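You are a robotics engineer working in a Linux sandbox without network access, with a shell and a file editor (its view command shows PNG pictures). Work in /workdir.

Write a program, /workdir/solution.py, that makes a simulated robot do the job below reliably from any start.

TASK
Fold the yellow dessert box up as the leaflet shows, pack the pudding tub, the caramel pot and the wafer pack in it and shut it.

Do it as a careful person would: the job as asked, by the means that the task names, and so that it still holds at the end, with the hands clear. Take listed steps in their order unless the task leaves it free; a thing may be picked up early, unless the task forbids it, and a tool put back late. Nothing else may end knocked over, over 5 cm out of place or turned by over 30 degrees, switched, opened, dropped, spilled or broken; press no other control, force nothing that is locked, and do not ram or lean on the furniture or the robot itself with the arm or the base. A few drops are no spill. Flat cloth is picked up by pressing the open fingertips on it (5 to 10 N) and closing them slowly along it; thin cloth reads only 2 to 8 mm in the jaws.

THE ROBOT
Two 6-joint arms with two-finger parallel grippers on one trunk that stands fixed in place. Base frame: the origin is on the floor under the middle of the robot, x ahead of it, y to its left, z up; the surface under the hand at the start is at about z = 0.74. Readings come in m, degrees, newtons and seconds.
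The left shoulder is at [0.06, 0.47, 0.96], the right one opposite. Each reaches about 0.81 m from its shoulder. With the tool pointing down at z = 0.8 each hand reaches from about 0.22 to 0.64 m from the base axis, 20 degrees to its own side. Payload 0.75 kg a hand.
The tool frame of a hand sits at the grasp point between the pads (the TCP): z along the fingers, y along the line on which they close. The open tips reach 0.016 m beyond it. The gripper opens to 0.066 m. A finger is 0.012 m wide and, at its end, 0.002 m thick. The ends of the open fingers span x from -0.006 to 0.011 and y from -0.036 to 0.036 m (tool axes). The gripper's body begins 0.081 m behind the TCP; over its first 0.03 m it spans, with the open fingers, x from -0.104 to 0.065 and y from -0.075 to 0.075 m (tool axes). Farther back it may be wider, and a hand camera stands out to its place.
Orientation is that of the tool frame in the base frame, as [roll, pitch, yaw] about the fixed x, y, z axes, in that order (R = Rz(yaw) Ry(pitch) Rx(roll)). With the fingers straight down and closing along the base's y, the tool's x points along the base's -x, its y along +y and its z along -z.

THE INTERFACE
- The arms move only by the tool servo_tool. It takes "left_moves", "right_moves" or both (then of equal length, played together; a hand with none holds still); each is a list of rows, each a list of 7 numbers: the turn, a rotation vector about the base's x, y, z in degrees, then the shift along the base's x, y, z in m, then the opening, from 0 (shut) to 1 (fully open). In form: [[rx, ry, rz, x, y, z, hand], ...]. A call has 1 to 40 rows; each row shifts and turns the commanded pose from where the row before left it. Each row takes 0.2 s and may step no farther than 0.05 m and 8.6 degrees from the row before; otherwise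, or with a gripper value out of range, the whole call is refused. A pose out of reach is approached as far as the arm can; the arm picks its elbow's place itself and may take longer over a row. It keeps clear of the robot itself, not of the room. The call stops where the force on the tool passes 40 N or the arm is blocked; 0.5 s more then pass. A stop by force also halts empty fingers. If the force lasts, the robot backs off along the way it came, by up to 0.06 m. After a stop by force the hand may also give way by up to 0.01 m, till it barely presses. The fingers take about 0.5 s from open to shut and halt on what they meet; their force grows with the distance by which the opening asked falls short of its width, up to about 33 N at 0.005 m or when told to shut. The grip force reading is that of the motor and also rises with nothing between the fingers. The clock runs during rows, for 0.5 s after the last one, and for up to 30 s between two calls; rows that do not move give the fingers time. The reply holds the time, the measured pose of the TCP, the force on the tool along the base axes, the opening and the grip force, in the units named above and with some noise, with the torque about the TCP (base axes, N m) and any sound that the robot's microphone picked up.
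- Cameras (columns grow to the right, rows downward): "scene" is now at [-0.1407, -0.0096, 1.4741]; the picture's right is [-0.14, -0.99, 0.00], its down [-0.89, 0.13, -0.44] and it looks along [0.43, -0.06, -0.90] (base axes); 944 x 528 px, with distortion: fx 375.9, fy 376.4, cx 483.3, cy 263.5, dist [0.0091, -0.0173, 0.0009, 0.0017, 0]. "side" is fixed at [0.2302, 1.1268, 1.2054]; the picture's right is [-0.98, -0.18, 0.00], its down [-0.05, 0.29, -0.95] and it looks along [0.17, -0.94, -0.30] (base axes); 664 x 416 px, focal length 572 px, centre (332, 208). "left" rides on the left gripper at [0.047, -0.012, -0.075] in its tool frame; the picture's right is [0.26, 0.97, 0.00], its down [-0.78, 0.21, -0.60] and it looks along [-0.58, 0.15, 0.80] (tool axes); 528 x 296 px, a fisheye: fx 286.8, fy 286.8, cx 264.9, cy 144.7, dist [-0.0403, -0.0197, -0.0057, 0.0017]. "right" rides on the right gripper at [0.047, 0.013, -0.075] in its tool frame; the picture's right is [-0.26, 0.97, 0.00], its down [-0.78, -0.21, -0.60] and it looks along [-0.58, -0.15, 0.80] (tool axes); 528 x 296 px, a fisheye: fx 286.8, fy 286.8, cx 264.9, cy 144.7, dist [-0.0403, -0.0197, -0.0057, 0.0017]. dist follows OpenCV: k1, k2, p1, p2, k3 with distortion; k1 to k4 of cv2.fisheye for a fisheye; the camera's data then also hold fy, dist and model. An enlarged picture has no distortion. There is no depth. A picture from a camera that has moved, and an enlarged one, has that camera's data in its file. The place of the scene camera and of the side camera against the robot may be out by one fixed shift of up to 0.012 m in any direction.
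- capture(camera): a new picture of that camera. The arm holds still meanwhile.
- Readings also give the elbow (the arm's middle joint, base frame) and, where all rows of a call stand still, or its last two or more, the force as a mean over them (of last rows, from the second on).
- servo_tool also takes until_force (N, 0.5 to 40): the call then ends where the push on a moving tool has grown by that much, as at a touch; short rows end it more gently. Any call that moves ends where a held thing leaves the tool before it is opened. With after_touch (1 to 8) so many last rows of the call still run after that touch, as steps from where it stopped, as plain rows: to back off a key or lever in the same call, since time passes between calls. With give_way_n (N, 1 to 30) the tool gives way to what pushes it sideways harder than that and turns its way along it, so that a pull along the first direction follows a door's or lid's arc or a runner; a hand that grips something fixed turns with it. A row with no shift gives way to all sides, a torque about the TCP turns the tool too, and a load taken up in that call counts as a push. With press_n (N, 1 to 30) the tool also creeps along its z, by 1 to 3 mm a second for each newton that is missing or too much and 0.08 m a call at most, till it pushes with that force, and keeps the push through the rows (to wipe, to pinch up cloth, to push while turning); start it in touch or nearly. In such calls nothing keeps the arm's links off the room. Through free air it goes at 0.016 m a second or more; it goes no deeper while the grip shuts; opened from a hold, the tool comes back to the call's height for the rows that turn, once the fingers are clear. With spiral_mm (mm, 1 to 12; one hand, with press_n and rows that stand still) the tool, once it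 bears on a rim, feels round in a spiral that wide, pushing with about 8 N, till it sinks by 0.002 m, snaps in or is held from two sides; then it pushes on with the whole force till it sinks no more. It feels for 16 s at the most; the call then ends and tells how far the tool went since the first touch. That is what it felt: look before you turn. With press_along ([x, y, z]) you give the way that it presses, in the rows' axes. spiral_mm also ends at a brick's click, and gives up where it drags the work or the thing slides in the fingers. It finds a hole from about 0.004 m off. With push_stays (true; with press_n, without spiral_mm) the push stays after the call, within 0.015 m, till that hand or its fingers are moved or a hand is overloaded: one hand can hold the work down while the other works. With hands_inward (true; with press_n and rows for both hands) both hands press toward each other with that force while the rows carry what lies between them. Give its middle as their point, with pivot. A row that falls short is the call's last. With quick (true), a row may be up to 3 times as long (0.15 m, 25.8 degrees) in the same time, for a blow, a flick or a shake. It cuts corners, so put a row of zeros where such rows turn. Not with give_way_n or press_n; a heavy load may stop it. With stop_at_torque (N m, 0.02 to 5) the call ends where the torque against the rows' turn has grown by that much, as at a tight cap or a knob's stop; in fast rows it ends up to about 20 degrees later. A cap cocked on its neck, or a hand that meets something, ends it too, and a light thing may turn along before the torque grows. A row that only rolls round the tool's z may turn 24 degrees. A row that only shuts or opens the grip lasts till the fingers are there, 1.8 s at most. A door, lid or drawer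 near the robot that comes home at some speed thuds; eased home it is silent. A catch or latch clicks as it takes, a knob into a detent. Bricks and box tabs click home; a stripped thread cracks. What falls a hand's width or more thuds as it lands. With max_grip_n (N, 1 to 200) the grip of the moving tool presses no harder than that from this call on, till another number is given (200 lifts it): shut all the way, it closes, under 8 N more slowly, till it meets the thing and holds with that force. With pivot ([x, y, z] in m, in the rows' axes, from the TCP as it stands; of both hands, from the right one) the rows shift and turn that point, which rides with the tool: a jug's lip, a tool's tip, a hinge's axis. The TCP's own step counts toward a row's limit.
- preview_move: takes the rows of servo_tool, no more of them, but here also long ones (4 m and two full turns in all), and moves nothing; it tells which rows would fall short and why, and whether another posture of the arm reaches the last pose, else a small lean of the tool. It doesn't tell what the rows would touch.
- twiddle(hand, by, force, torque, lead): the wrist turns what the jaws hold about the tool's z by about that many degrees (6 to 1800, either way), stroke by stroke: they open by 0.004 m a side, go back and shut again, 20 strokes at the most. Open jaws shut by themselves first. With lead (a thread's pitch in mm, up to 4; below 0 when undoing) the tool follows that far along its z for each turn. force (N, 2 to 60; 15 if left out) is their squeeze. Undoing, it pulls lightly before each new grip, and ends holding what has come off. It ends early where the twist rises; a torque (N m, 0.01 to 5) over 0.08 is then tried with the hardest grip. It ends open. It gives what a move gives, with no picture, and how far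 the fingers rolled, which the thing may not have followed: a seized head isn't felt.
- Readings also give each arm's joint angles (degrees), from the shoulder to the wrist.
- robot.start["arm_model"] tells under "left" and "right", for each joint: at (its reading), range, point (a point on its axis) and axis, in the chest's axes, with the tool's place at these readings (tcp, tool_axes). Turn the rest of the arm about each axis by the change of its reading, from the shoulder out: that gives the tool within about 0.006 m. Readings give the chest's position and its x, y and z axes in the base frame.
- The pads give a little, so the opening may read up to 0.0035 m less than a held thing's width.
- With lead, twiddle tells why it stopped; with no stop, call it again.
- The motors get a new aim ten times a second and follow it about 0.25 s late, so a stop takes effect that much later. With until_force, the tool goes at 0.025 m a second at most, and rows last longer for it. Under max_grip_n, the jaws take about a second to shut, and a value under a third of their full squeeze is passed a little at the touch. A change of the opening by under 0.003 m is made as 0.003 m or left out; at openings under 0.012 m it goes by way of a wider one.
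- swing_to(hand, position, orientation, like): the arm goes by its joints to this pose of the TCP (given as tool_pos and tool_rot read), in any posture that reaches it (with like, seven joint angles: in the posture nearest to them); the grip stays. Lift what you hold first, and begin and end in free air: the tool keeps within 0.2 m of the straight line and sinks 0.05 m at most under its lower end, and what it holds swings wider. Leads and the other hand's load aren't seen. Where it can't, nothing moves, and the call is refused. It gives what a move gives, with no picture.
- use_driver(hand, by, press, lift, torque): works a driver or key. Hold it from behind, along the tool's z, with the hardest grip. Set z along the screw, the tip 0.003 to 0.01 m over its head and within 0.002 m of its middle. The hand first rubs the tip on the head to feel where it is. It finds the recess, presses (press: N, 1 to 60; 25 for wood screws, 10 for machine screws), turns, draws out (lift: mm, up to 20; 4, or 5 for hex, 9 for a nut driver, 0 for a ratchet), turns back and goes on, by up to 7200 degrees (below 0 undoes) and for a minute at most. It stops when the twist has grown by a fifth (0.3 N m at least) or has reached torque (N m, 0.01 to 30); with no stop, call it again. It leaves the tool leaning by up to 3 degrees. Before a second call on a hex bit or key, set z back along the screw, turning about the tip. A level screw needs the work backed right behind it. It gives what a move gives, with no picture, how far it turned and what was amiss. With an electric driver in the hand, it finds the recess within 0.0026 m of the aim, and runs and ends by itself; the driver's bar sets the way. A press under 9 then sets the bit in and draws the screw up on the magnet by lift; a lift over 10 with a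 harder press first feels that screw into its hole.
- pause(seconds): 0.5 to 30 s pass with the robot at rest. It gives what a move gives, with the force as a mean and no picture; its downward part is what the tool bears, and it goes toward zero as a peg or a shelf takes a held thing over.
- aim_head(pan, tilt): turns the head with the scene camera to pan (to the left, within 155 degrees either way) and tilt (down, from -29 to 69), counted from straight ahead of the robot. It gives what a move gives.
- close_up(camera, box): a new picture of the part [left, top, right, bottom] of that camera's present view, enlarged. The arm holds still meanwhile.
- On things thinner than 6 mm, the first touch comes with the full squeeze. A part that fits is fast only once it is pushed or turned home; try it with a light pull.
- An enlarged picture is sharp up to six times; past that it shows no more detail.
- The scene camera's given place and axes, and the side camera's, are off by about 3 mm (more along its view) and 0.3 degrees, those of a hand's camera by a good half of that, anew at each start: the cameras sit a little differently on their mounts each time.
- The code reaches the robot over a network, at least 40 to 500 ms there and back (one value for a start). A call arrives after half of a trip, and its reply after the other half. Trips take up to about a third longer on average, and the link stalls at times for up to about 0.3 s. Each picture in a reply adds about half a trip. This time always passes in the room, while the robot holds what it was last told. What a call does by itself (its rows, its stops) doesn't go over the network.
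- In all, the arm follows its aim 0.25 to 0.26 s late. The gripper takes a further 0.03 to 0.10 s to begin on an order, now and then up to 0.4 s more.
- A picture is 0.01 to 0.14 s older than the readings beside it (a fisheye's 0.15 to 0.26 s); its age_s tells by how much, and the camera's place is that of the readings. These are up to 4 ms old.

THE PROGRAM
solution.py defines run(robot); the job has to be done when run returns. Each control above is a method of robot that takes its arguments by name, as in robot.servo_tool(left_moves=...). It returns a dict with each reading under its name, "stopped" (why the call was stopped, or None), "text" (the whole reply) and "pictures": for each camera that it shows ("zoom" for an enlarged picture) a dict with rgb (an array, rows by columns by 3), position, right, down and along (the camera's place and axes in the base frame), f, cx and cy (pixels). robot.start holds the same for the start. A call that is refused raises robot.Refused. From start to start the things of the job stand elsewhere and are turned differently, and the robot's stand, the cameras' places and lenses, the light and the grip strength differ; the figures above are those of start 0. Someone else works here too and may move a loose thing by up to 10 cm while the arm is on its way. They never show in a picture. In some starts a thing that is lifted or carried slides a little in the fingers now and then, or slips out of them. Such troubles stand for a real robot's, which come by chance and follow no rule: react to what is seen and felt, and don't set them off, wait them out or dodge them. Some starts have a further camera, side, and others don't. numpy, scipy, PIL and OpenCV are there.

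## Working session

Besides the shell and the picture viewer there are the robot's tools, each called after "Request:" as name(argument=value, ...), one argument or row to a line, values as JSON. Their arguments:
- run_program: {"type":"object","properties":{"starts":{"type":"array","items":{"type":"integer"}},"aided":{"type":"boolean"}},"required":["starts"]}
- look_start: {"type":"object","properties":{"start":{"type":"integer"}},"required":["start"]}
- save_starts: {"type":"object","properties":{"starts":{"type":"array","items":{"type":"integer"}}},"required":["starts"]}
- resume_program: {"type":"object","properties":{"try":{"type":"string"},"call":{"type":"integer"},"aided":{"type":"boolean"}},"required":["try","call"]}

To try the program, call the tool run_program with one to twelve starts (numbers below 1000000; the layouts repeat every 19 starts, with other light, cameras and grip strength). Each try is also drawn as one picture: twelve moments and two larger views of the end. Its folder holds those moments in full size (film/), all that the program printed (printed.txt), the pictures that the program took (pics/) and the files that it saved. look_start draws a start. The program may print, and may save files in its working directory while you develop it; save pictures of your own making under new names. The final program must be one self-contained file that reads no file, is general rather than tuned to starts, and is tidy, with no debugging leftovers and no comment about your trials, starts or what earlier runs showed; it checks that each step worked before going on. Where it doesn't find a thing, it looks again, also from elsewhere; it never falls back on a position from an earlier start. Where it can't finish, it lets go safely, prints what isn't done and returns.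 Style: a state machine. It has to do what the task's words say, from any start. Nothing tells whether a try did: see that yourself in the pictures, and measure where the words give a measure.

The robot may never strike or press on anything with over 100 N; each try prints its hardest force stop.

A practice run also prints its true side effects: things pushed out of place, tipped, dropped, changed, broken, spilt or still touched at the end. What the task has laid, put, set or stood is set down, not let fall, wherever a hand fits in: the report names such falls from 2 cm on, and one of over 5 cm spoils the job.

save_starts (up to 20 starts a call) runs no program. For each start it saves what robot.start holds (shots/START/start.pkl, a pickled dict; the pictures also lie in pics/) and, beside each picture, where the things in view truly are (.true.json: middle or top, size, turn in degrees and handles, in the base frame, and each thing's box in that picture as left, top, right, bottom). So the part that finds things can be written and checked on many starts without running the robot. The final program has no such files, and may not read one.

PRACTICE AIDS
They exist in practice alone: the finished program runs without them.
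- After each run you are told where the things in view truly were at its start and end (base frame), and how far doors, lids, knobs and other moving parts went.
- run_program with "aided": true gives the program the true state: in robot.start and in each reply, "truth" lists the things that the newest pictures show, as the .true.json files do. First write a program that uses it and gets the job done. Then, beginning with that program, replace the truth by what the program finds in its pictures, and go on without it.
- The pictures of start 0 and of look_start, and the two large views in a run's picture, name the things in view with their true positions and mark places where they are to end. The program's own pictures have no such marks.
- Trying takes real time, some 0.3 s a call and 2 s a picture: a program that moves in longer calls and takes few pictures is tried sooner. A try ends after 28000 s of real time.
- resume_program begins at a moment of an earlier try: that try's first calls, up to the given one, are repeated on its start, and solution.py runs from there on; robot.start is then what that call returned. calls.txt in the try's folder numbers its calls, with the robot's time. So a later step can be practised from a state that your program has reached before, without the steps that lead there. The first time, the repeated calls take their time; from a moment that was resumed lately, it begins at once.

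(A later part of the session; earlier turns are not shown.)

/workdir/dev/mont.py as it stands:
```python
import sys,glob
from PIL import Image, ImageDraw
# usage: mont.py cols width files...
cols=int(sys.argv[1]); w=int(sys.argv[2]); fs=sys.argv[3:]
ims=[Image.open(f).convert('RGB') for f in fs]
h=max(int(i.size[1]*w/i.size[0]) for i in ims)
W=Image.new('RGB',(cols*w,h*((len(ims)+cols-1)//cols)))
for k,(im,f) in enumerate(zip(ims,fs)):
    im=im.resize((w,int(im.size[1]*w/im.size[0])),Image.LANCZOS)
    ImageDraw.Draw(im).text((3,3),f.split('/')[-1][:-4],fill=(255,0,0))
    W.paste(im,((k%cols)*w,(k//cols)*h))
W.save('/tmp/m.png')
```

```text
truly, parts that move: yellow dessert box right side turns from 90 (shut) to 0 (open) degrees: 0 at the start, -0.1 to 146.5 on the way, 89.8 at the end; yellow dessert box right back ear turns from 90 (shut) to 0 (open) degrees: 0 at the start, -27.2 to 169.2 on the way, 90.3 at the end; yellow dessert box back wall turns from 90 (shut) to 0 (open) degrees: -0 at the start, -3.4 to 90.7 on the way, 87.6 at the end; yellow dessert box right front ear turns from 90 (shut) to 0 (open) degrees: -0 at the start, -27.2 to 142.4 on the way, 89.6 at the end; yellow dessert box right lid wing turns from 90 (shut) to 0 (open) degrees: 0 at the start, -0.1 to 172 on the way, 92.9 at the end; yellow dessert box front wall turns from 90 (shut) to 0 (open) degrees: -0 at the start, -0.8 to 90.9 on the way, 89.5 at the end; yellow dessert box lid turns from 90 (shut) to 0 (open) degrees: 0 at the start, -0.7 to 94.9 on the way, 94.9 at the end; yellow dessert box inner wall turns from 90 (shut) to 0 (open) degrees: 0 at the start, 0 to 109.2 on the way, 98.3 at the end
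The box is folded, packed and shut.

start 191: the program ran to its end; ended at 1137 s after 486 calls; force stops 0; side effects: none; picture: runs/092_start191/film.png
truly, at the start (base frame, m): yellow dessert box middle [0.442, -0.135, 0.757], turned 179.0 degrees; pudding tub middle [0.34, 0.157, 0.772], turned -145.0 degrees; yellow dessert box inside top [0.442, -0.137, 0.759], turned 179.0 degrees; caramel pot middle [0.569, 0.185, 0.772], turned -88.0 degrees; wafer pack middle [0.444, 0.1, 0.772], turned -139.0 degrees; yellow dessert box right side middle [0.326, -0.134, 0.757], turned to 0.0 degrees (shut 90.0, open 0.0); yellow dessert box right front ear middle [0.327, -0.042, 0.757], turned to -0.0 degrees (shut 90.0, open 0.0); yellow dessert box right back ear middle [0.325, -0.224, 0.757], turned to 0.0 degrees (shut 90.0, open 0.0); yellow dessert box front wall middle [0.443, -0.045, 0.757], turned to -0.0 degrees (shut 90.0, open 0.0); white prep board middle [0.442, -0.137, 0.748], turned -91.0 degrees; yellow dessert box wall top middle [0.443, -0.017, 0.757], turned to -0.0 degrees (shut 90.0, open 0.0); yellow dessert box back wall middle [0.441, -0.226, 0.757], turned to -0.0 degrees (shut 90.0, open 0.0); yellow dessert box inner wall middle [0.444, 0.01, 0.757], turned to 0.0 degrees (shut 90.0, open 0.0); yellow dessert box right lid wing middle [0.335, -0.313, 0.757], turned to 0.0 degrees (shut 90.0, open 0.0); yellow dessert box lid middle [0.44, -0.312, 0.757], turned to 0.0 degrees (shut 90.0, open 0.0); yellow dessert box left side middle [0.558, -0.137, 0.757], turned to 0.0 degrees (shut 90.0, open 0.0)
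truly, at the end (base frame, m): yellow dessert box middle [0.395, 0.002, 0.757], turned -180.0 degrees; pudding tub middle [0.345, -0.008, 0.775], turned -145.0 degrees; yellow dessert box inside top [0.395, 0.0, 0.759], turned -180.0 degrees; caramel pot middle [0.392, -0.027, 0.775], turned -88.0 degrees; wafer pack middle [0.441, -0.011, 0.775], turned -89.0 degrees; white prep board middle [0.442, -0.137, 0.748], turned -91.0 degrees; yellow dessert box wall top middle [0.394, 0.065, 0.806], turned to 84.8 degrees (shut 90.0, open 0.0); yellow dessert box right front ear middle [0.332, 0.065, 0.782], turned to 89.6 degrees (shut 90.0, open 0.0); yellow dessert box front wall middle [0.394, 0.069, 0.782], turned to 89.4 degrees (shut 90.0, open 0.0); yellow dessert box inner wall middle [0.394, 0.061, 0.783], turned to 94.3 degrees (shut 90.0, open 0.0); yellow dessert box right back ear middle [0.33, -0.062, 0.782], turned to 89.6 degrees (shut 90.0, open 0.0); yellow dessert box back wall middle [0.395, -0.066, 0.782], turned to 87.5 degrees (shut 90.0, open 0.0); yellow dessert box lid flap middle [0.394, 0.057, 0.783], turned to 85.9 degrees (shut 90.0, open 0.0); yellow dessert box left front ear middle [0.457, 0.065, 0.782], turned to 89.6 degrees (shut 90.0, open 0.0)
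truly, parts that move: yellow dessert box right side turns from 90 (shut) to 0 (open) degrees: 0 at the start, 0 to 145.5 on the way, 89.8 at the end; yellow dessert box right front ear turns from 90 (shut) to 0 (open) degrees: -0 at the start, -24.4 to 138.5 on the way, 89.6 at the end; yellow dessert box right back ear turns from 90 (shut) to 0 (open) degrees: 0 at the start, -24.3 to 170.8 on the way, 89.6 at the end; yellow dessert box front wall turns from 90 (shut) to 0 (open) degrees: -0 at the start, -0 to 90.8 on the way, 89.4 at the end; yellow dessert box wall top turns from 90 (shut) to 0 (open) degrees: -0 at the start, -0 to 96.6 on the way, 84.8 at the end; yellow dessert box back wall turns from 90 (shut) to 0 (open) degrees: -0 at the start, -3.4 to 90.7 on the way, 87.5 at the end; yellow dessert box inner wall turns from 90 (shut) to 0 (open) degrees: 0 at the start, 0 to 110 on the way, 94.3 at the end; yellow dessert box right lid wing turns from 90 (shut) to 0 (open) degrees: 0 at the start, -0.1 to 172 on the way, 93.5 at the end
The box is folded, packed and shut.

start 192: the program ran to its end; ended at 805 s after 336 calls; force stops 0; side effects: none; picture: runs/092_start192/film.png
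truly, at the start (base frame, m): yellow dessert box middle [0.442, -0.164, 0.757], turned 180.0 degrees; pudding tub middle [0.337, 0.179, 0.772], turned -54.0 degrees; yellow dessert box inside top [0.442, -0.165, 0.759], turned 180.0 degrees; caramel pot middle [0.503, 0.067, 0.772], turned -61.0 degrees; wafer pack middle [0.466, 0.203, 0.772], turned 122.0 degrees; yellow dessert box right front ear middle [0.327, -0.071, 0.757], turned to -0.0 degrees (shut 90.0, open 0.0); yellow dessert box right side middle [0.327, -0.163, 0.757], turned to 0.0 degrees (shut 90.0, open 0.0); yellow dessert box front wall middle [0.442, -0.073, 0.757], turned to -0.0 degrees (shut 90.0, open 0.0); yellow dessert box wall top middle [0.442, -0.045, 0.757], turned to -0.0 degrees (shut 90.0, open 0.0); yellow dessert box inner wall middle [0.443, -0.019, 0.757], turned to 0.0 degrees (shut 90.0, open 0.0); white prep board middle [0.442, -0.165, 0.748], turned -90.0 degrees; yellow dessert box right back ear middle [0.327, -0.254, 0.757], turned to 0.0 degrees (shut 90.0, open 0.0); yellow dessert box back wall middle [0.442, -0.254, 0.757], turned to -0.0 degrees (shut 90.0, open 0.0); yellow dessert box left front ear middle [0.558, -0.071, 0.757], turned to -0.0 degrees (shut 90.0, open 0.0); yellow dessert box left side middle [0.558, -0.164, 0.757], turned to 0.0 degrees (shut 90.0, open 0.0); yellow dessert box right lid wing middle [0.337, -0.343, 0.757], turned to 0.0 degrees (shut 90.0, open 0.0)
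truly, at the end (base frame, m): yellow dessert box middle [0.406, -0.028, 0.757], turned 177.0 degrees; pudding tub middle [0.334, 0.295, 0.756], turned -55.0 degrees; yellow dessert box inside top [0.406, -0.03, 0.759], turned 177.0 degrees; caramel pot middle [0.565, 0.295, 0.756], turned -62.0 degrees; wafer pack middle [0.466, 0.294, 0.756], turned 122.0 degrees; yellow dessert box lid flap middle [0.391, -0.285, 0.758], turned to 0.3 degrees (shut 90.0, open 0.0); yellow dessert box right lid wing middle [0.291, -0.201, 0.758], turned to 0.3 degrees (shut 90.0, open 0.0); yellow dessert box lid middle [0.396, -0.204, 0.758], turned to -0.0 degrees (shut 90.0, open 0.0); yellow dessert box left lid wing middle [0.5, -0.213, 0.761], turned to 10.6 degrees (shut 90.0, open 0.0); white prep board middle [0.442, -0.165, 0.748], turned -90.0 degrees; yellow dessert box back wall middle [0.401, -0.119, 0.758], turned to 0.0 degrees (shut 90.0, open 0.0); yellow dessert box right back ear middle [0.334, -0.095, 0.784], turned to 73.0 degrees (shut 90.0, open 0.0); yellow dessert box left back ear middle [0.471, -0.103, 0.784], turned to 74.4 degrees (shut 90.0, open 0.0); yellow dessert box wall top middle [0.412, 0.067, 0.799], turned to 50.3 degrees (shut 90.0, open 0.0); yellow dessert box inner wall middle [0.41, 0.043, 0.809], turned to 60.7 degrees (shut 90.0, open 0.0); yellow dessert box right front ear middle [0.345, 0.042, 0.785], turned to 82.2 degrees (shut 90.0, open 0.0)
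truly, parts that move: yellow dessert box right front ear turns from 90 (shut) to 0 (open) degrees: -0 at the start, -33.4 to 135.8 on the way, 82.2 at the end; yellow dessert box right side turns from 90 (shut) to 0 (open) degrees: 0 at the start, 0 to 148.7 on the way, 83.2 at the end; yellow dessert box front wall turns from 90 (shut) to 0 (open) degrees: -0 at the start, -0 to 90.7 on the way, 52.4 at the end; yellow dessert box wall top turns from 90 (shut) to 0 (open) degrees: -0 at the start, -2.2 to 96.4 on the way, 50.3 at the end; yellow dessert box inner wall turns from 90 (shut) to 0 (open) degrees: 0 at the start, -2.4 to 109.6 on the way, 60.7 at the end; yellow dessert box right back ear turns from 90 (shut) to 0 (open) degrees: 0 at the start, -33.4 to 157.2 on the way, 73 at the end; yellow dessert box back wall turns from 90 (shut) to 0 (open) degrees: -0 at the start, -1 to 1.8 on the way, 0 at the end; yellow dessert box left front ear turns from 90 (shut) to 0 (open) degrees: -0 at the start, -22.5 to 135.7 on the way, 82.2 at the end
Not done: roll front wall and all that follows (4 tries to roll the inner wall were not enough).

start 193: the program ran to its end; ended at 1105 s after 444 calls; force stops 0; side effects: none; picture: runs/092_start193/film.png
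truly, at the start (base frame, m): yellow dessert box middle [0.445, -0.038, 0.757], turned -179.0 degrees; pudding tub middle [0.307, 0.147, 0.772], turned -135.0 degrees; yellow dessert box inside top [0.445, -0.04, 0.759], turned -179.0 degrees; caramel pot middle [0.568, 0.239, 0.772], turned 138.0 degrees; wafer pack middle [0.409, 0.225, 0.772], turned 167.0 degrees; yellow dessert box inner wall middle [0.443, 0.107, 0.757], turned to 0.0 degrees (shut 90.0, open 0.0); yellow dessert box wall top middle [0.444, 0.08, 0.757], turned to -0.0 degrees (shut 90.0, open 0.0); yellow dessert box right front ear middle [0.328, 0.053, 0.757], turned to -0.0 degrees (shut 90.0, open 0.0); yellow dessert box front wall middle [0.444, 0.053, 0.757], turned to -0.0 degrees (shut 90.0, open 0.0); yellow dessert box right back ear middle [0.33, -0.13, 0.757], turned to 0.0 degrees (shut 90.0, open 0.0); yellow dessert box right side middle [0.329, -0.039, 0.757], turned to 0.0 degrees (shut 90.0, open 0.0); yellow dessert box right lid wing middle [0.342, -0.218, 0.757], turned to 0.0 degrees (shut 90.0, open 0.0); yellow dessert box left front ear middle [0.559, 0.056, 0.757], turned to -0.0 degrees (shut 90.0, open 0.0); yellow dessert box back wall middle [0.446, -0.129, 0.757], turned to -0.0 degrees (shut 90.0, open 0.0); white prep board middle [0.445, -0.04, 0.748], turned -89.0 degrees; yellow dessert box lid middle [0.447, -0.214, 0.757], turned to 0.0 degrees (shut 90.0, open 0.0)
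truly, at the end (base frame, m): yellow dessert box middle [0.396, 0.006, 0.757], turned -179.0 degrees; pudding tub middle [0.345, -0.001, 0.775], turned -135.0 degrees; yellow dessert box inside top [0.396, 0.004, 0.759], turned -179.0 degrees; caramel pot middle [0.394, -0.025, 0.775], turned 139.0 degrees; wafer pack middle [0.443, -0.012, 0.775], turned -88.0 degrees; yellow dessert box wall top middle [0.395, 0.069, 0.806], turned to 80.0 degrees (shut 90.0, open 0.0); yellow dessert box right front ear middle [0.333, 0.068, 0.782], turned to 89.6 degrees (shut 90.0, open 0.0); yellow dessert box front wall middle [0.395, 0.073, 0.782], turned to 89.5 degrees (shut 90.0, open 0.0); yellow dessert box inner wall middle [0.395, 0.066, 0.783], turned to 99.0 degrees (shut 90.0, open 0.0); yellow dessert box lid flap middle [0.395, 0.061, 0.783], turned to 86.0 degrees (shut 90.0, open 0.0); yellow dessert box right back ear middle [0.333, -0.058, 0.782], turned to 90.3 degrees (shut 90.0, open 0.0); yellow dessert box back wall middle [0.397, -0.062, 0.782], turned to 87.5 degrees (shut 90.0, open 0.0); yellow dessert box left front ear middle [0.458, 0.07, 0.782], turned to 89.6 degrees (shut 90.0, open 0.0)
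truly, parts that move: yellow dessert box inner wall turns from 90 (shut) to 0 (open) degrees: 0 at the start, 0 to 108.7 on the way, 99 at the end; yellow dessert box wall top turns from 90 (shut) to 0 (open) degrees: -0 at the start, -0 to 96.5 on the way, 80 at the end; yellow dessert box right front ear turns from 90 (shut) to 0 (open) degrees: -0 at the start, -25.7 to 140.4 on the way, 89.6 at the end; yellow dessert box front wall turns from 90 (shut) to 0 (open) degrees: -0 at the start, -0 to 90.9 on the way, 89.5 at the end; yellow dessert box right back ear turns from 90 (shut) to 0 (open) degrees: 0 at the start, -25.6 to 172 on the way, 90.3 at the end; yellow dessert box right side turns from 90 (shut) to 0 (open) degrees: 0 at the start, 0 to 146 on the way, 89.7 at the end; yellow dessert box right lid wing turns from 90 (shut) to 0 (open) degrees: 0 at the start, 0 to 172 on the way, 92.8 at the end; yellow dessert box left front ear turns from 90 (shut) to 0 (open) degrees: -0 at the start, -24.5 to 140.5 on the way, 89.6 at the end
The box is folded, packed and shut.

start 194: the program ran to its end; ended at 1130 s after 464 calls; force stops 0; side effects: none; picture: runs/092_start194/film.png
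truly, at the start (base frame, m): yellow dessert box middle [0.437, -0.106, 0.757], turned -179.0 degrees; pudding tub middle [0.381, 0.14, 0.772], turned 100.0 degrees; yellow dessert box inside top [0.437, -0.108, 0.759], turned -179.0 degrees; caramel pot middle [0.467, 0.185, 0.772], turned 122.0 degrees; wafer pack middle [0.543, 0.254, 0.772], turned -172.0 degrees; yellow dessert box right side middle [0.322, -0.107, 0.757], turned to 0.0 degrees (shut 90.0, open 0.0); yellow dessert box right back ear middle [0.323, -0.198, 0.757], turned to 0.0 degrees (shut 90.0, open 0.0); yellow dessert box right front ear middle [0.321, -0.015, 0.757], turned to -0.0 degrees (shut 90.0, open 0.0); yellow dessert box back wall middle [0.438, -0.197, 0.757], turned to -0.0 degrees (shut 90.0, open 0.0); white prep board middle [0.437, -0.108, 0.748], turned -89.0 degrees; yellow dessert box right lid wing middle [0.335, -0.286, 0.757], turned to 0.0 degrees (shut 90.0, open 0.0); yellow dessert box front wall middle [0.436, -0.015, 0.757], turned to -0.0 degrees (shut 90.0, open 0.0); yellow dessert box wall top middle [0.436, 0.012, 0.757], turned to -0.0 degrees (shut 90.0, open 0.0); yellow dessert box lid middle [0.439, -0.282, 0.757], turned to 0.0 degrees (shut 90.0, open 0.0); yellow dessert box inner wall middle [0.435, 0.039, 0.757], turned to 0.0 degrees (shut 90.0, open 0.0); yellow dessert box left side middle [0.553, -0.104, 0.757], turned to 0.0 degrees (shut 90.0, open 0.0)
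truly, at the end (base frame, m): yellow dessert box middle [0.386, 0.007, 0.757], turned -178.0 degrees; pudding tub middle [0.339, 0.002, 0.775], turned 91.0 degrees; yellow dessert box inside top [0.386, 0.005, 0.759], turned -178.0 degrees; caramel pot middle [0.389, -0.024, 0.775], turned 125.0 degrees; wafer pack middle [0.433, -0.004, 0.775], turned -90.0 degrees; yellow dessert box wall top middle [0.384, 0.07, 0.806], turned to 88.7 degrees (shut 90.0, open 0.0); yellow dessert box front wall middle [0.384, 0.074, 0.782], turned to 89.4 degrees (shut 90.0, open 0.0); yellow dessert box right front ear middle [0.322, 0.068, 0.782], turned to 89.6 degrees (shut 90.0, open 0.0); white prep board middle [0.437, -0.107, 0.748], turned -89.0 degrees; yellow dessert box inner wall middle [0.384, 0.067, 0.782], turned to 90.4 degrees (shut 90.0, open 0.0); yellow dessert box lid flap middle [0.384, 0.062, 0.78], turned to 84.6 degrees (shut 90.0, open 0.0); yellow dessert box left front ear middle [0.446, 0.072, 0.782], turned to 89.6 degrees (shut 90.0, open 0.0); yellow dessert box right back ear middle [0.323, -0.058, 0.782], turned to 89.6 degrees (shut 90.0, open 0.0); yellow dessert box back wall middle [0.388, -0.061, 0.782], turned to 87.6 degrees (shut 90.0, open 0.0)
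truly, parts that move: yellow dessert box right side turns from 90 (shut) to 0 (open) degrees: 0 at the start, 0 to 147.3 on the way, 89.8 at the end; yellow dessert box right back ear turns from 90 (shut) to 0 (open) degrees: 0 at the start, -28.5 to 170.4 on the way, 89.6 at the end; yellow dessert box right front ear turns from 90 (shut) to 0 (open) degrees: -0 at the start, -28.5 to 137.1 on the way, 89.6 at the end; yellow dessert box back wall turns from 90 (shut) to 0 (open) degrees: -0 at the start, -3.4 to 90.7 on the way, 87.6 at the end; yellow dessert box right lid wing turns from 90 (shut) to 0 (open) degrees: 0 at the start, -0.1 to 172 on the way, 93.7 at the end; yellow dessert box front wall turns from 90 (shut) to 0 (open) degrees: -0 at the start, -0 to 90.6 on the way, 89.4 at the end; yellow dessert box wall top turns from 90 (shut) to 0 (open) degrees: -0 at the start, -0.3 to 96.7 on the way, 88.7 at the end; yellow dessert box lid turns from 90 (shut) to 0 (open) degrees: 0 at the start, -0.3 to 95.1 on the way, 95.1 at the end
The box is folded, packed and shut.

start 195: the program ran to its end; ended at 1158 s after 488 calls; force stops 0; side effects: none; picture: runs/092_start195/film.png
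truly, at the start (base frame, m): yellow dessert box middle [0.395, -0.222, 0.757], turned -179.0 degrees; pudding tub middle [0.412, 0.211, 0.765], turned 1.0 degrees; yellow dessert box inside top [0.395, -0.224, 0.759], turned -179.0 degrees; caramel pot middle [0.408, 0.004, 0.772], turned 91.0 degrees; wafer pack middle [0.351, -0.004, 0.772], turned -97.0 degrees; yellow dessert box inner wall middle [0.394, -0.077, 0.757], turned to 0.0 degrees (shut 90.0, open 0.0); yellow dessert box wall top middle [0.394, -0.104, 0.757], turned to 0.0 degrees (shut 90.0, open 0.0); yellow dessert box front wall middle [0.394, -0.132, 0.757], turned to -0.0 degrees (shut 90.0, open 0.0); yellow dessert box right front ear middle [0.279, -0.131, 0.757], turned to -0.0 degrees (shut 90.0, open 0.0); yellow dessert box right side middle [0.28, -0.223, 0.757], turned to 0.0 degrees (shut 90.0, open 0.0); white prep board middle [0.395, -0.224, 0.748], turned -89.0 degrees; yellow dessert box back wall middle [0.396, -0.313, 0.757], turned to -0.0 degrees (shut 90.0, open 0.0); yellow dessert box right back ear middle [0.281, -0.314, 0.757], turned to 0.0 degrees (shut 90.0, open 0.0); yellow dessert box left front ear middle [0.51, -0.129, 0.757], turned to -0.0 degrees (shut 90.0, open 0.0); yellow dessert box left side middle [0.511, -0.221, 0.757], turned to 0.0 degrees (shut 90.0, open 0.0); yellow dessert box lid middle [0.397, -0.399, 0.757], turned to 0.0 degrees (shut 90.0, open 0.0)
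truly, at the end (base frame, m): yellow dessert box middle [0.392, 0.015, 0.757], turned -178.0 degrees; pudding tub middle [0.343, 0.011, 0.775], turned 10.0 degrees; yellow dessert box inside top [0.392, 0.014, 0.759], turned -178.0 degrees; caramel pot middle [0.394, -0.009, 0.775], turned 93.0 degrees; wafer pack middle [0.44, 0.006, 0.775], turned -87.0 degrees; white prep board middle [0.395, -0.223, 0.748], turned -89.0 degrees; yellow dessert box wall top middle [0.39, 0.079, 0.806], turned to 83.2 degrees (shut 90.0, open 0.0); yellow dessert box right front ear middle [0.328, 0.077, 0.782], turned to 89.6 degrees (shut 90.0, open 0.0); yellow dessert box front wall middle [0.39, 0.082, 0.782], turned to 89.4 degrees (shut 90.0, open 0.0); yellow dessert box inner wall middle [0.39, 0.075, 0.783], turned to 95.9 degrees (shut 90.0, open 0.0); yellow dessert box lid flap middle [0.39, 0.071, 0.785], turned to 86.5 degrees (shut 90.0, open 0.0); yellow dessert box left front ear middle [0.452, 0.081, 0.782], turned to 89.6 degrees (shut 90.0, open 0.0); yellow dessert box right back ear middle [0.33, -0.05, 0.782], turned to 89.5 degrees (shut 90.0, open 0.0); yellow dessert box back wall middle [0.395, -0.052, 0.782], turned to 87.4 degrees (shut 90.0, open 0.0)
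truly, parts that move: yellow dessert box inner wall turns from 90 (shut) to 0 (open) degrees: 0 at the start, 0 to 109.3 on the way, 95.9 at the end; yellow dessert box wall top turns from 90 (shut) to 0 (open) degrees: 0 at the start, 0 to 96.6 on the way, 83.2 at the end; yellow dessert box front wall turns from 90 (shut) to 0 (open) degrees: -0 at the start, -0 to 91 on the way, 89.4 at the end; yellow dessert box right front ear turns from 90 (shut) to 0 (open) degrees: -0 at the start, -28.9 to 140.4 on the way, 89.6 at the end; yellow dessert box right side turns from 90 (shut) to 0 (open) degrees: 0 at the start, 0 to 147.4 on the way, 89.7 at the end; yellow dessert box back wall turns from 90 (shut) to 0 (open) degrees: -0 at the start, -3.2 to 90.7 on the way, 87.4 at the end; yellow dessert box right back ear turns from 90 (shut) to 0 (open) degrees: 0 at the start, -28.8 to 172 on the way, 89.5 at the end; yellow dessert box left front ear turns from 90 (shut) to 0 (open) degrees: -0 at the start, -21.2 to 138.3 on the way, 89.6 at the end
The box is folded, packed and shut.

start 196: the program ran to its end; ended at 1066 s after 435 calls; force stops 0; side effects: none; picture: runs/092_start196/film.png
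truly, at the start (base frame, m): yellow dessert box middle [0.497, -0.063, 0.757], turned -180.0 degrees; pudding tub middle [0.426, 0.154, 0.772], turned -130.0 degrees; yellow dessert box inside top [0.497, -0.064, 0.759], turned -180.0 degrees; caramel pot middle [0.588, 0.296, 0.772], turned 57.0 degrees; wafer pack middle [0.445, 0.28, 0.772], turned -143.0 degrees; yellow dessert box right side middle [0.381, -0.063, 0.757], turned to 0.0 degrees (shut 90.0, open 0.0); yellow dessert box right front ear middle [0.381, 0.029, 0.757], turned to -0.0 degrees (shut 90.0, open 0.0); yellow dessert box right back ear middle [0.382, -0.153, 0.757], turned to 0.0 degrees (shut 90.0, open 0.0); yellow dessert box front wall middle [0.496, 0.028, 0.757], turned to -0.0 degrees (shut 90.0, open 0.0); white prep board middle [0.497, -0.064, 0.748], turned -90.0 degrees; yellow dessert box wall top middle [0.496, 0.056, 0.757], turned to -0.0 degrees (shut 90.0, open 0.0); yellow dessert box back wall middle [0.497, -0.153, 0.757], turned to -0.0 degrees (shut 90.0, open 0.0); yellow dessert box inner wall middle [0.496, 0.083, 0.757], turned to 0.0 degrees (shut 90.0, open 0.0); yellow dessert box right lid wing middle [0.392, -0.242, 0.757], turned to 0.0 degrees (shut 90.0, open 0.0); yellow dessert box lid middle [0.497, -0.239, 0.757], turned to 0.0 degrees (shut 90.0, open 0.0); yellow dessert box left side middle [0.612, -0.062, 0.757], turned to 0.0 degrees (shut 90.0, open 0.0)
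truly, at the end (base frame, m): yellow dessert box middle [0.418, 0.027, 0.757], turned -180.0 degrees; pudding tub middle [0.37, 0.024, 0.775], turned -159.0 degrees; yellow dessert box inside top [0.418, 0.026, 0.759], turned -180.0 degrees; caramel pot middle [0.416, -0.001, 0.775], turned 58.0 degrees; wafer pack middle [0.467, 0.013, 0.775], turned -88.0 degrees; yellow dessert box wall top middle [0.417, 0.091, 0.806], turned to 84.2 degrees (shut 90.0, open 0.0); yellow dessert box right front ear middle [0.355, 0.09, 0.782], turned to 89.6 degrees (shut 90.0, open 0.0); yellow dessert box front wall middle [0.417, 0.094, 0.782], turned to 89.4 degrees (shut 90.0, open 0.0); yellow dessert box inner wall middle [0.417, 0.087, 0.783], turned to 94.9 degrees (shut 90.0, open 0.0); yellow dessert box lid flap middle [0.417, 0.083, 0.781], turned to 85.1 degrees (shut 90.0, open 0.0); yellow dessert box left front ear middle [0.479, 0.091, 0.782], turned to 89.6 degrees (shut 90.0, open 0.0); yellow dessert box right back ear middle [0.354, -0.036, 0.782], turned to 89.9 degrees (shut 90.0, open 0.0)
truly, parts that move: yellow dessert box right side turns from 90 (shut) to 0 (open) degrees: 0 at the start, -0.7 to 143.6 on the way, 89.8 at the end; yellow dessert box right front ear turns from 90 (shut) to 0 (open) degrees: -0 at the start, -19.5 to 140.9 on the way, 89.6 at the end; yellow dessert box right back ear turns from 90 (shut) to 0 (open) degrees: 0 at the start, -19.5 to 170.3 on the way, 89.9 at the end; yellow dessert box front wall turns from 90 (shut) to 0 (open) degrees: -0 at the start, -0 to 91.2 on the way, 89.4 at the end; yellow dessert box wall top turns from 90 (shut) to 0 (open) degrees: -0 at the start, -0 to 96.8 on the way, 84.2 at the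 end; yellow dessert box back wall turns from 90 (shut) to 0 (open) degrees: -0 at the start, -3.4 to 90.7 on the way, 90.7 at the end; yellow dessert box inner wall turns from 90 (shut) to 0 (open) degrees: 0 at the start, 0 to 109.1 on the way, 94.9 at the end; yellow dessert box right lid wing turns from 90 (shut) to 0 (open) degrees: 0 at the start, 0 to 172 on the way, 92.8 at the end
The box is folded, packed and shut.

start 197: the program ran to its end; ended at 1188 s after 492 calls; force stops 0; side effects: none; picture: runs/092_start197/film.png
truly, at the start (base frame, m): yellow dessert box middle [0.432, -0.17, 0.757], turned -179.0 degrees; pudding tub middle [0.285, 0.152, 0.772], turned 169.0 degrees; yellow dessert box inside top [0.432, -0.171, 0.759], turned -179.0 degrees; caramel pot middle [0.552, 0.053, 0.772], turned -151.0 degrees; wafer pack middle [0.37, 0.185, 0.772], turned -141.0 degrees; yellow dessert box right side middle [0.316, -0.171, 0.757], turned to 0.0 degrees (shut 90.0, open 0.0); yellow dessert box right front ear middle [0.316, -0.078, 0.757], turned to -0.0 degrees (shut 90.0, open 0.0); yellow dessert box front wall middle [0.431, -0.079, 0.757], turned to -0.0 degrees (shut 90.0, open 0.0); yellow dessert box wall top middle [0.431, -0.052, 0.757], turned to -0.0 degrees (shut 90.0, open 0.0); white prep board middle [0.432, -0.171, 0.748], turned -89.0 degrees; yellow dessert box right back ear middle [0.317, -0.261, 0.757], turned to 0.0 degrees (shut 90.0, open 0.0); yellow dessert box inner wall middle [0.431, -0.025, 0.757], turned to 0.0 degrees (shut 90.0, open 0.0); yellow dessert box back wall middle [0.433, -0.26, 0.757], turned to -0.0 degrees (shut 90.0, open 0.0); yellow dessert box left side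 middle [0.548, -0.169, 0.757], turned to 0.0 degrees (shut 90.0, open 0.0); yellow dessert box right lid wing middle [0.329, -0.35, 0.757], turned to 0.0 degrees (shut 90.0, open 0.0); yellow dessert box left front ear middle [0.547, -0.076, 0.757], turned to -0.0 degrees (shut 90.0, open 0.0)
truly, at the end (base frame, m): yellow dessert box middle [0.392, 0.011, 0.757], turned -179.0 degrees; pudding tub middle [0.346, 0.008, 0.775], turned 136.0 degrees; yellow dessert box inside top [0.392, 0.009, 0.759], turned -179.0 degrees; caramel pot middle [0.39, -0.011, 0.775], turned -151.0 degrees; wafer pack middle [0.438, 0.002, 0.775], turned -89.0 degrees; white prep board middle [0.432, -0.171, 0.748], turned -89.0 degrees; yellow dessert box wall top middle [0.391, 0.074, 0.806], turned to 82.9 degrees (shut 90.0, open 0.0); yellow dessert box right front ear middle [0.329, 0.073, 0.782], turned to 89.6 degrees (shut 90.0, open 0.0); yellow dessert box front wall middle [0.391, 0.077, 0.782], turned to 89.4 degrees (shut 90.0, open 0.0); yellow dessert box inner wall middle [0.391, 0.07, 0.783], turned to 96.1 degrees (shut 90.0, open 0.0); yellow dessert box lid flap middle [0.391, 0.066, 0.781], turned to 85.3 degrees (shut 90.0, open 0.0); yellow dessert box right back ear middle [0.328, -0.053, 0.782], turned to 90.3 degrees (shut 90.0, open 0.0); yellow dessert box back wall middle [0.392, -0.057, 0.782], turned to 87.6 degrees (shut 90.0, open 0.0); yellow dessert box left front ear middle [0.453, 0.075, 0.782], turned to 89.6 degrees (shut 90.0, open 0.0)
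truly, parts that move: yellow dessert box right side turns from 90 (shut) to 0 (open) degrees: 0 at the start, 0 to 145.8 on the way, 89.8 at the end; yellow dessert box right front ear turns from 90 (shut) to 0 (open) degrees: -0 at the start, -25.3 to 141.7 on the way, 89.6 at the end; yellow dessert box front wall turns from 90 (shut) to 0 (open) degrees: -0 at the start, -0 to 90.8 on the way, 89.4 at the end; yellow dessert box wall top turns from 90 (shut) to 0 (open) degrees: -0 at the start, -0 to 96.7 on the way, 82.9 at the end; yellow dessert box right back ear turns from 90 (shut) to 0 (open) degrees: 0 at the start, -25.3 to 171.4 on the way, 90.3 at the end; yellow dessert box inner wall turns from 90 (shut) to 0 (open) degrees: 0 at the start, 0 to 110 on the way, 96.1 at the end; yellow dessert box back wall turns from 90 (shut) to 0 (open) degrees: -0 at the start, -3.4 to 90.7 on the way, 87.6 at the end; yellow dessert box left side turns from 90 (shut) to 0 (open) degrees: 0 at the start, 0 to 145.8 on the way, 89.8 at the end
pack: the pudding tub is no longer where it was
The box is folded, packed and shut.

start 198: the program ran to its end; ended at 1133 s after 454 calls; force stops 0; side effects: none; picture: runs/092_start198/film.png
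truly, at the start (base frame, m): yellow dessert box middle [0.44, -0.095, 0.757], turned -180.0 degrees; pudding tub middle [0.312, 0.216, 0.772], turned -112.0 degrees; yellow dessert box inside top [0.44, -0.097, 0.759], turned -180.0 degrees; caramel pot middle [0.404, 0.122, 0.772], turned 0.0 degrees; wafer pack middle [0.429, 0.258, 0.772], turned -105.0 degrees; yellow dessert box inner wall middle [0.439, 0.05, 0.757], turned to 0.0 degrees (shut 90.0, open 0.0); yellow dessert box right side middle [0.325, -0.096, 0.757], turned to 0.0 degrees (shut 90.0, open 0.0); yellow dessert box wall top middle [0.44, 0.023, 0.757], turned to -0.0 degrees (shut 90.0, open 0.0); yellow dessert box right front ear middle [0.324, -0.003, 0.757], turned to -0.0 degrees (shut 90.0, open 0.0); yellow dessert box right back ear middle [0.325, -0.186, 0.757], turned to 0.0 degrees (shut 90.0, open 0.0); yellow dessert box front wall middle [0.44, -0.004, 0.757], turned to -0.0 degrees (shut 90.0, open 0.0); white prep board middle [0.44, -0.097, 0.748], turned -90.0 degrees; yellow dessert box back wall middle [0.441, -0.186, 0.757], turned to -0.0 degrees (shut 90.0, open 0.0); yellow dessert box right lid wing middle [0.336, -0.275, 0.757], turned to 0.0 degrees (shut 90.0, open 0.0); yellow dessert box left front ear middle [0.555, -0.002, 0.757], turned to -0.0 degrees (shut 90.0, open 0.0); yellow dessert box lid middle [0.441, -0.271, 0.757], turned to 0.0 degrees (shut 90.0, open 0.0)
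truly, at the end (base frame, m): yellow dessert box middle [0.387, 0.005, 0.757], turned -180.0 degrees; pudding tub middle [0.34, 0.0, 0.775], turned -113.0 degrees; yellow dessert box inside top [0.387, 0.004, 0.759], turned -180.0 degrees; caramel pot middle [0.386, -0.024, 0.775], turned 2.0 degrees; wafer pack middle [0.434, -0.005, 0.775], turned -89.0 degrees; yellow dessert box wall top middle [0.387, 0.069, 0.806], turned to 86.3 degrees (shut 90.0, open 0.0); yellow dessert box right front ear middle [0.324, 0.068, 0.782], turned to 89.6 degrees (shut 90.0, open 0.0); yellow dessert box front wall middle [0.387, 0.072, 0.782], turned to 89.4 degrees (shut 90.0, open 0.0); white prep board middle [0.44, -0.096, 0.748], turned -90.0 degrees; yellow dessert box right back ear middle [0.323, -0.058, 0.782], turned to 90.1 degrees (shut 90.0, open 0.0); yellow dessert box inner wall middle [0.387, 0.065, 0.782], turned to 92.8 degrees (shut 90.0, open 0.0); yellow dessert box back wall middle [0.388, -0.062, 0.782], turned to 87.6 degrees (shut 90.0, open 0.0); yellow dessert box lid flap middle [0.387, 0.061, 0.78], turned to 84.8 degrees (shut 90.0, open 0.0); yellow dessert box left front ear middle [0.449, 0.069, 0.782], turned to 89.6 degrees (shut 90.0, open 0.0); yellow dessert box left back ear middle [0.452, -0.057, 0.782], turned to 90.2 degrees (shut 90.0, open 0.0)
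truly, parts that move: yellow dessert box inner wall turns from 90 (shut) to 0 (open) degrees: 0 at the start, 0 to 109.3 on the way, 92.8 at the end; yellow dessert box right side turns from 90 (shut) to 0 (open) degrees: 0 at the start, 0 to 145.8 on the way, 89.8 at the end; yellow dessert box wall top turns from 90 (shut) to 0 (open) degrees: -0 at the start, -0 to 96.5 on the way, 86.3 at the end; yellow dessert box right front ear turns from 90 (shut) to 0 (open) degrees: -0 at the start, -25.2 to 138.4 on the way, 89.6 at the end; yellow dessert box right back ear turns from 90 (shut) to 0 (open) degrees: 0 at the start, -25.2 to 169.3 on the way, 90.1 at the end; yellow dessert box front wall turns from 90 (shut) to 0 (open) degrees: -0 at the start, -0 to 90.6 on the way, 89.4 at the end; yellow dessert box back wall turns from 90 (shut) to 0 (open) degrees: -0 at the start, -3.3 to 90.7 on the way, 87.6 at the end; yellow dessert box right lid wing turns from 90 (shut) to 0 (open) degrees: 0 at the start, 0 to 172 on the way, 92.8 at the end
The box is folded, packed and shut.

start 199: the program ran to its end; ended at 1051 s after 447 calls; force stops 0; side effects: none; picture: runs/092_start199/film.png
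truly, at the start (base frame, m): yellow dessert box middle [0.4, -0.078, 0.757], turned -180.0 degrees; pudding tub middle [0.28, 0.188, 0.772], turned 103.0 degrees; yellow dessert box inside top [0.4, -0.08, 0.759], turned -180.0 degrees; caramel pot middle [0.554, 0.21, 0.772], turned -40.0 degrees; wafer pack middle [0.472, 0.264, 0.772], turned -11.0 degrees; yellow dessert box right side middle [0.284, -0.078, 0.757], turned to 0.0 degrees (shut 90.0, open 0.0); yellow dessert box front wall middle [0.4, 0.013, 0.757], turned to -0.0 degrees (shut 90.0, open 0.0); white prep board middle [0.4, -0.08, 0.748], turned -90.0 degrees; yellow dessert box right front ear middle [0.284, 0.014, 0.757], turned to -0.0 degrees (shut 90.0, open 0.0); yellow dessert box wall top middle [0.4, 0.04, 0.757], turned to -0.0 degrees (shut 90.0, open 0.0); yellow dessert box back wall middle [0.4, -0.169, 0.757], turned to -0.0 degrees (shut 90.0, open 0.0); yellow dessert box right back ear middle [0.285, -0.168, 0.757], turned to 0.0 degrees (shut 90.0, open 0.0); yellow dessert box inner wall middle [0.4, 0.067, 0.757], turned to 0.0 degrees (shut 90.0, open 0.0); yellow dessert box left side middle [0.516, -0.078, 0.757], turned to 0.0 degrees (shut 90.0, open 0.0); yellow dessert box left front ear middle [0.516, 0.014, 0.757], turned to -0.0 degrees (shut 90.0, open 0.0); yellow dessert box lid middle [0.4, -0.254, 0.757], turned to 0.0 degrees (shut 90.0, open 0.0)
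truly, at the end (base frame, m): yellow dessert box middle [0.388, 0.002, 0.757], turned -179.0 degrees; pudding tub middle [0.336, -0.006, 0.775], turned 104.0 degrees; yellow dessert box inside top [0.388, 0.0, 0.759], turned -179.0 degrees; caramel pot middle [0.389, -0.027, 0.775], turned -37.0 degrees; wafer pack middle [0.435, -0.006, 0.775], turned 92.0 degrees; yellow dessert box right back ear middle [0.325, -0.063, 0.782], turned to 89.6 degrees (shut 90.0, open 0.0); yellow dessert box wall top middle [0.387, 0.066, 0.806], turned to 83.9 degrees (shut 90.0, open 0.0); yellow dessert box back wall middle [0.389, -0.066, 0.782], turned to 87.4 degrees (shut 90.0, open 0.0); yellow dessert box right front ear middle [0.324, 0.064, 0.782], turned to 89.6 degrees (shut 90.0, open 0.0); yellow dessert box front wall middle [0.386, 0.069, 0.782], turned to 89.4 degrees (shut 90.0, open 0.0); white prep board middle [0.4, -0.079, 0.748], turned -90.0 degrees; yellow dessert box inner wall middle [0.387, 0.062, 0.783], turned to 95.1 degrees (shut 90.0, open 0.0); yellow dessert box lid flap middle [0.387, 0.057, 0.784], turned to 86.3 degrees (shut 90.0, open 0.0); yellow dessert box left front ear middle [0.449, 0.067, 0.782], turned to 89.6 degrees (shut 90.0, open 0.0); yellow dessert box left back ear middle [0.454, -0.06, 0.782], turned to 89.6 degrees (shut 90.0, open 0.0)
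truly, parts that move: yellow dessert box right side turns from 90 (shut) to 0 (open) degrees: 0 at the start, 0 to 147.6 on the way, 89.7 at the end; yellow dessert box front wall turns from 90 (shut) to 0 (open) degrees: -0 at the start, -0 to 90.8 on the way, 89.4 at the end; yellow dessert box right front ear turns from 90 (shut) to 0 (open) degrees: -0 at the start, -29.6 to 135.5 on the way, 89.6 at the end; yellow dessert box wall top turns from 90 (shut) to 0 (open) degrees: -0 at the start, -0 to 96.6 on the way, 83.9 at the end; yellow dessert box back wall turns from 90 (shut) to 0 (open) degrees: -0 at the start, -3.4 to 90.7 on the way, 87.4 at the end; yellow dessert box right back ear turns from 90 (shut) to 0 (open) degrees: 0 at the start, -29.6 to 170.2 on the way, 89.6 at the end; yellow dessert box inner wall turns from 90 (shut) to 0 (open) degrees: 0 at the start, 0 to 109.2 on the way, 95.1 at the end; yellow dessert box left side turns from 90 (shut) to 0 (open) degrees: 0 at the start, 0 to 143.6 on the way, 89.7 at the end
The box is folded, packed and shut.
```

```bash
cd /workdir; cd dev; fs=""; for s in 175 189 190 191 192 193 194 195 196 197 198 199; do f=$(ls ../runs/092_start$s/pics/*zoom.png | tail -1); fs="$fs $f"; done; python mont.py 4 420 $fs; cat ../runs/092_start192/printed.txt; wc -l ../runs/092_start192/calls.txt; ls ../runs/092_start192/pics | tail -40
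```

```text
Not done: roll front wall and all that follows (4 tries to roll the inner wall were not enough).
336 ../runs/092_start192/calls.txt
177_scene.json
177_scene.png
178_zoom.json
178_zoom.png
190_zoom.json
190_zoom.png
206_zoom.json
206_zoom.png
219_zoom.json
219_zoom.png
241_zoom.json
241_zoom.png
249_zoom.json
249_zoom.png
250_zoom.json
250_zoom.png
270_zoom.json
270_zoom.png
271_zoom.json
271_zoom.png
278_zoom.json
278_zoom.png
294_zoom.json
294_zoom.png
295_zoom.json
295_zoom.png
310_zoom.json
310_zoom.png
311_zoom.json
311_zoom.png
338_zoom.json
338_zoom.png
347_zoom.json
347_zoom.png
355_zoom.json
355_zoom.png
369_zoom.json
369_zoom.png
383_zoom.json
383_zoom.png
```

View /tmp/m.png

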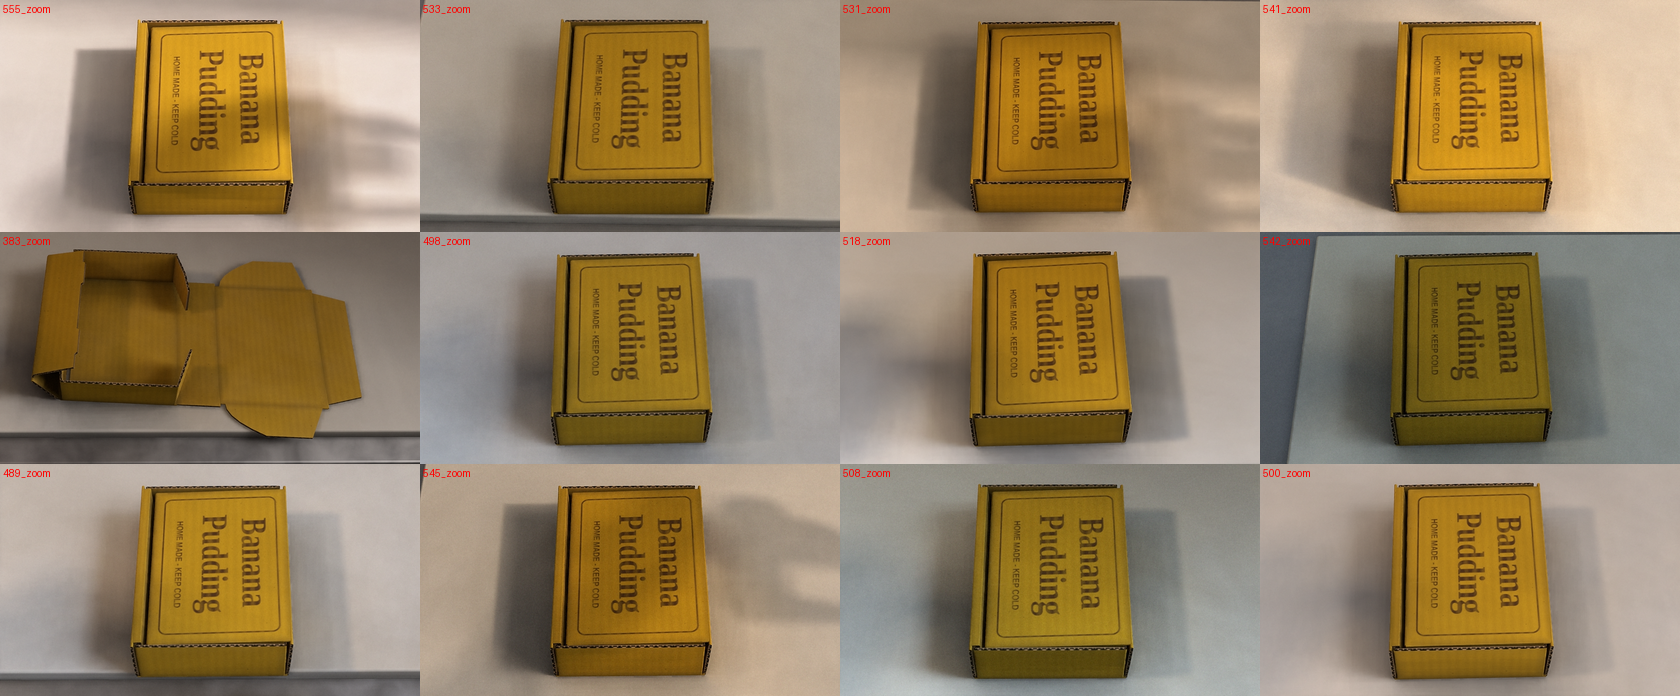

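View /workdir/runs/092_start192/film.png

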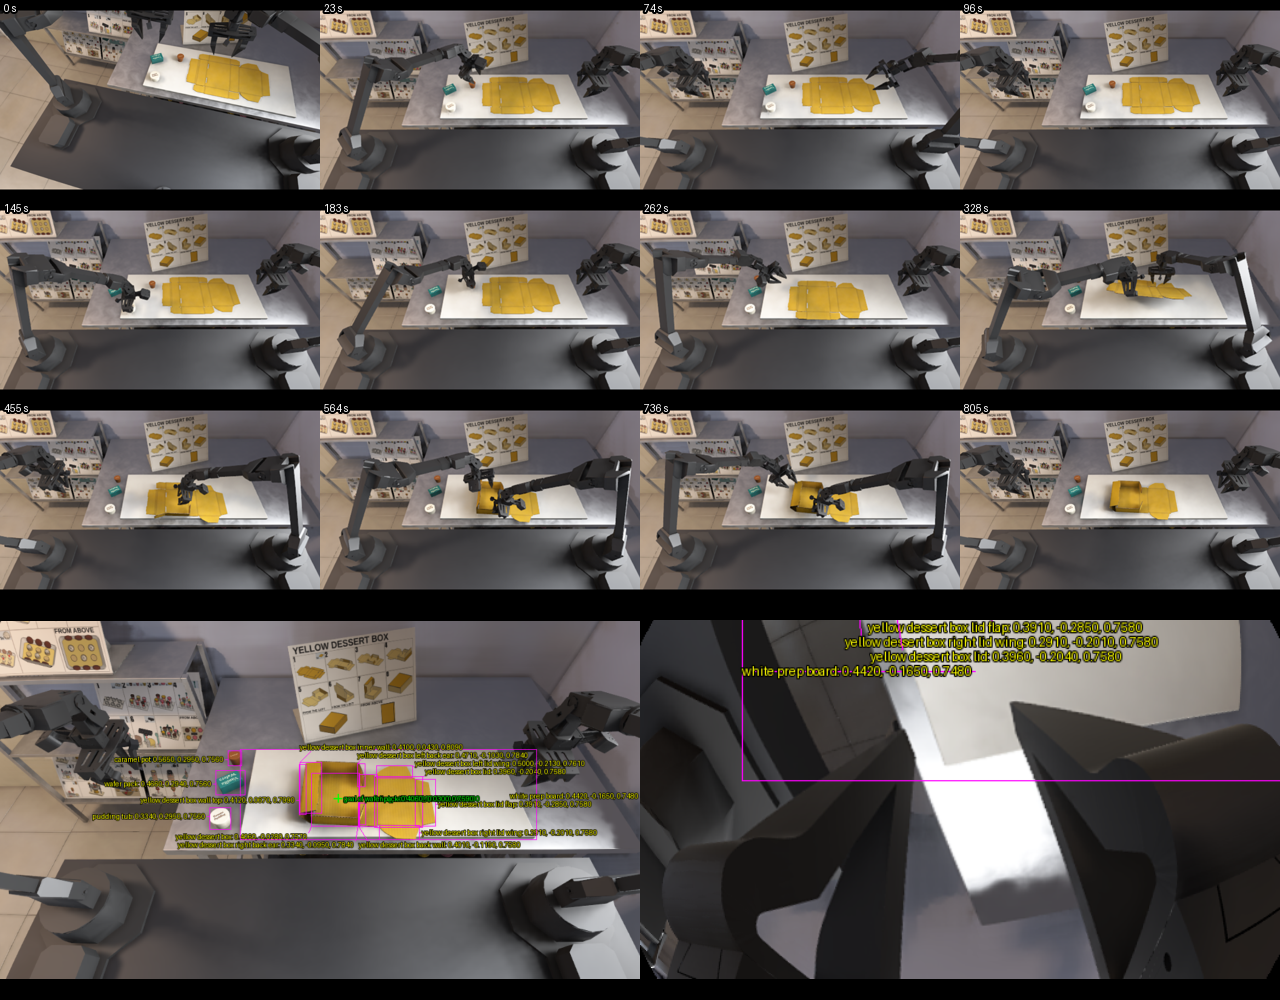

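```bash
cd /workdir/dev; python mont.py 4 420 $(for n in 219 241 249 250 270 271 278 294 295 310 311 338 347 355 369 383; do echo ../runs/092_start192/pics/${n}_zoom.png; done); cut -c1-170 ../runs/092_start192/calls.txt | sed -n 215,336p
```

```text
215 472.5 s servo_tool
216 474.6 s servo_tool
217 478.3 s servo_tool
218 479.4 s servo_tool
219 480.5 s servo_tool
220 481.6 s servo_tool
221 485.7 s servo_tool
222 488.1 s servo_tool
223 490.2 s servo_tool
224 492.7 s servo_tool
225 493.8 s servo_tool
226 497.9 s servo_tool
227 500.3 s servo_tool
228 502.4 s servo_tool
229 505.1 s servo_tool
230 508.0 s servo_tool
231 508.2 s close_up
232 510.5 s close_up
233 514.3 s servo_tool
234 516.5 s servo_tool
235 520.2 s servo_tool
236 523.2 s servo_tool
237 526.3 s servo_tool
238 530.0 s servo_tool
239 530.3 s close_up
240 535.4 s servo_tool
241 541.7 s servo_tool
242 543.9 s servo_tool
243 550.6 s servo_tool
244 551.7 s servo_tool
245 552.8 s servo_tool
246 553.9 s servo_tool
247 556.5 s servo_tool
248 559.4 s servo_tool
249 563.7 s servo_tool
250 565.5 s servo_tool
251 568.0 s servo_tool
252 574.1 s servo_tool
253 574.4 s close_up
254 577.7 s close_up
255 581.6 s servo_tool
256 585.5 s servo_tool
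257 587.3 s servo_tool
258 590.6 s servo_tool
259 594.7 s servo_tool
260 596.9 s servo_tool
261 599.0 s servo_tool
262 602.5 s servo_tool
263 605.5 s servo_tool
264 607.8 s servo_tool
265 609.9 s servo_tool
266 612.5 s servo_tool
267 616.2 s servo_tool
268 616.5 s close_up
269 620.3 s close_up
270 626.7 s servo_tool
271 629.8 s servo_tool
272 631.5 s servo_tool
273 634.9 s servo_tool
274 638.4 s servo_tool
275 640.5 s servo_tool
276 642.6 s servo_tool
277 646.2 s servo_tool
278 649.1 s servo_tool
279 651.4 s servo_tool
280 652.7 s servo_tool
281 655.6 s servo_tool
282 663.6 s servo_tool
283 665.3 s servo_tool
284 666.4 s servo_tool
285 667.5 s servo_tool
286 668.8 s servo_tool
287 670.7 s servo_tool
288 672.5 s servo_tool
289 674.2 s servo_tool
290 675.9 s servo_tool
291 678.1 s servo_tool
292 680.6 s servo_tool
293 684.3 s servo_tool
294 684.6 s close_up
295 691.3 s servo_tool
296 692.4 s servo_tool
297 693.5 s servo_tool
298 694.7 s servo_tool
299 697.2 s servo_tool
300 699.1 s servo_tool
301 702.2 s servo_tool
302 702.5 s close_up
303 709.1 s servo_tool
304 710.2 s servo_tool
305 711.4 s servo_tool
306 712.5 s servo_tool
307 715.4 s servo_tool
308 717.3 s servo_tool
309 720.4 s servo_tool
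310 720.6 s close_up
311 727.5 s servo_tool
312 730.9 s servo_tool
313 732.6 s servo_tool
314 736.2 s servo_tool
315 740.3 s servo_tool
316 745.2 s servo_tool
317 748.8 s servo_tool
318 751.7 s servo_tool
319 754.0 s servo_tool
320 756.1 s servo_tool
321 758.6 s servo_tool
322 762.4 s servo_tool
323 762.6 s close_up
324 769.3 s servo_tool
325 773.0 s servo_tool
326 774.7 s servo_tool
327 778.2 s servo_tool
328 782.4 s servo_tool
329 787.3 s servo_tool
330 790.8 s servo_tool
331 793.7 s servo_tool
332 796.1 s servo_tool
333 798.2 s servo_tool
334 800.7 s servo_tool
335 804.5 s servo_tool
336 804.7 s close_up
```

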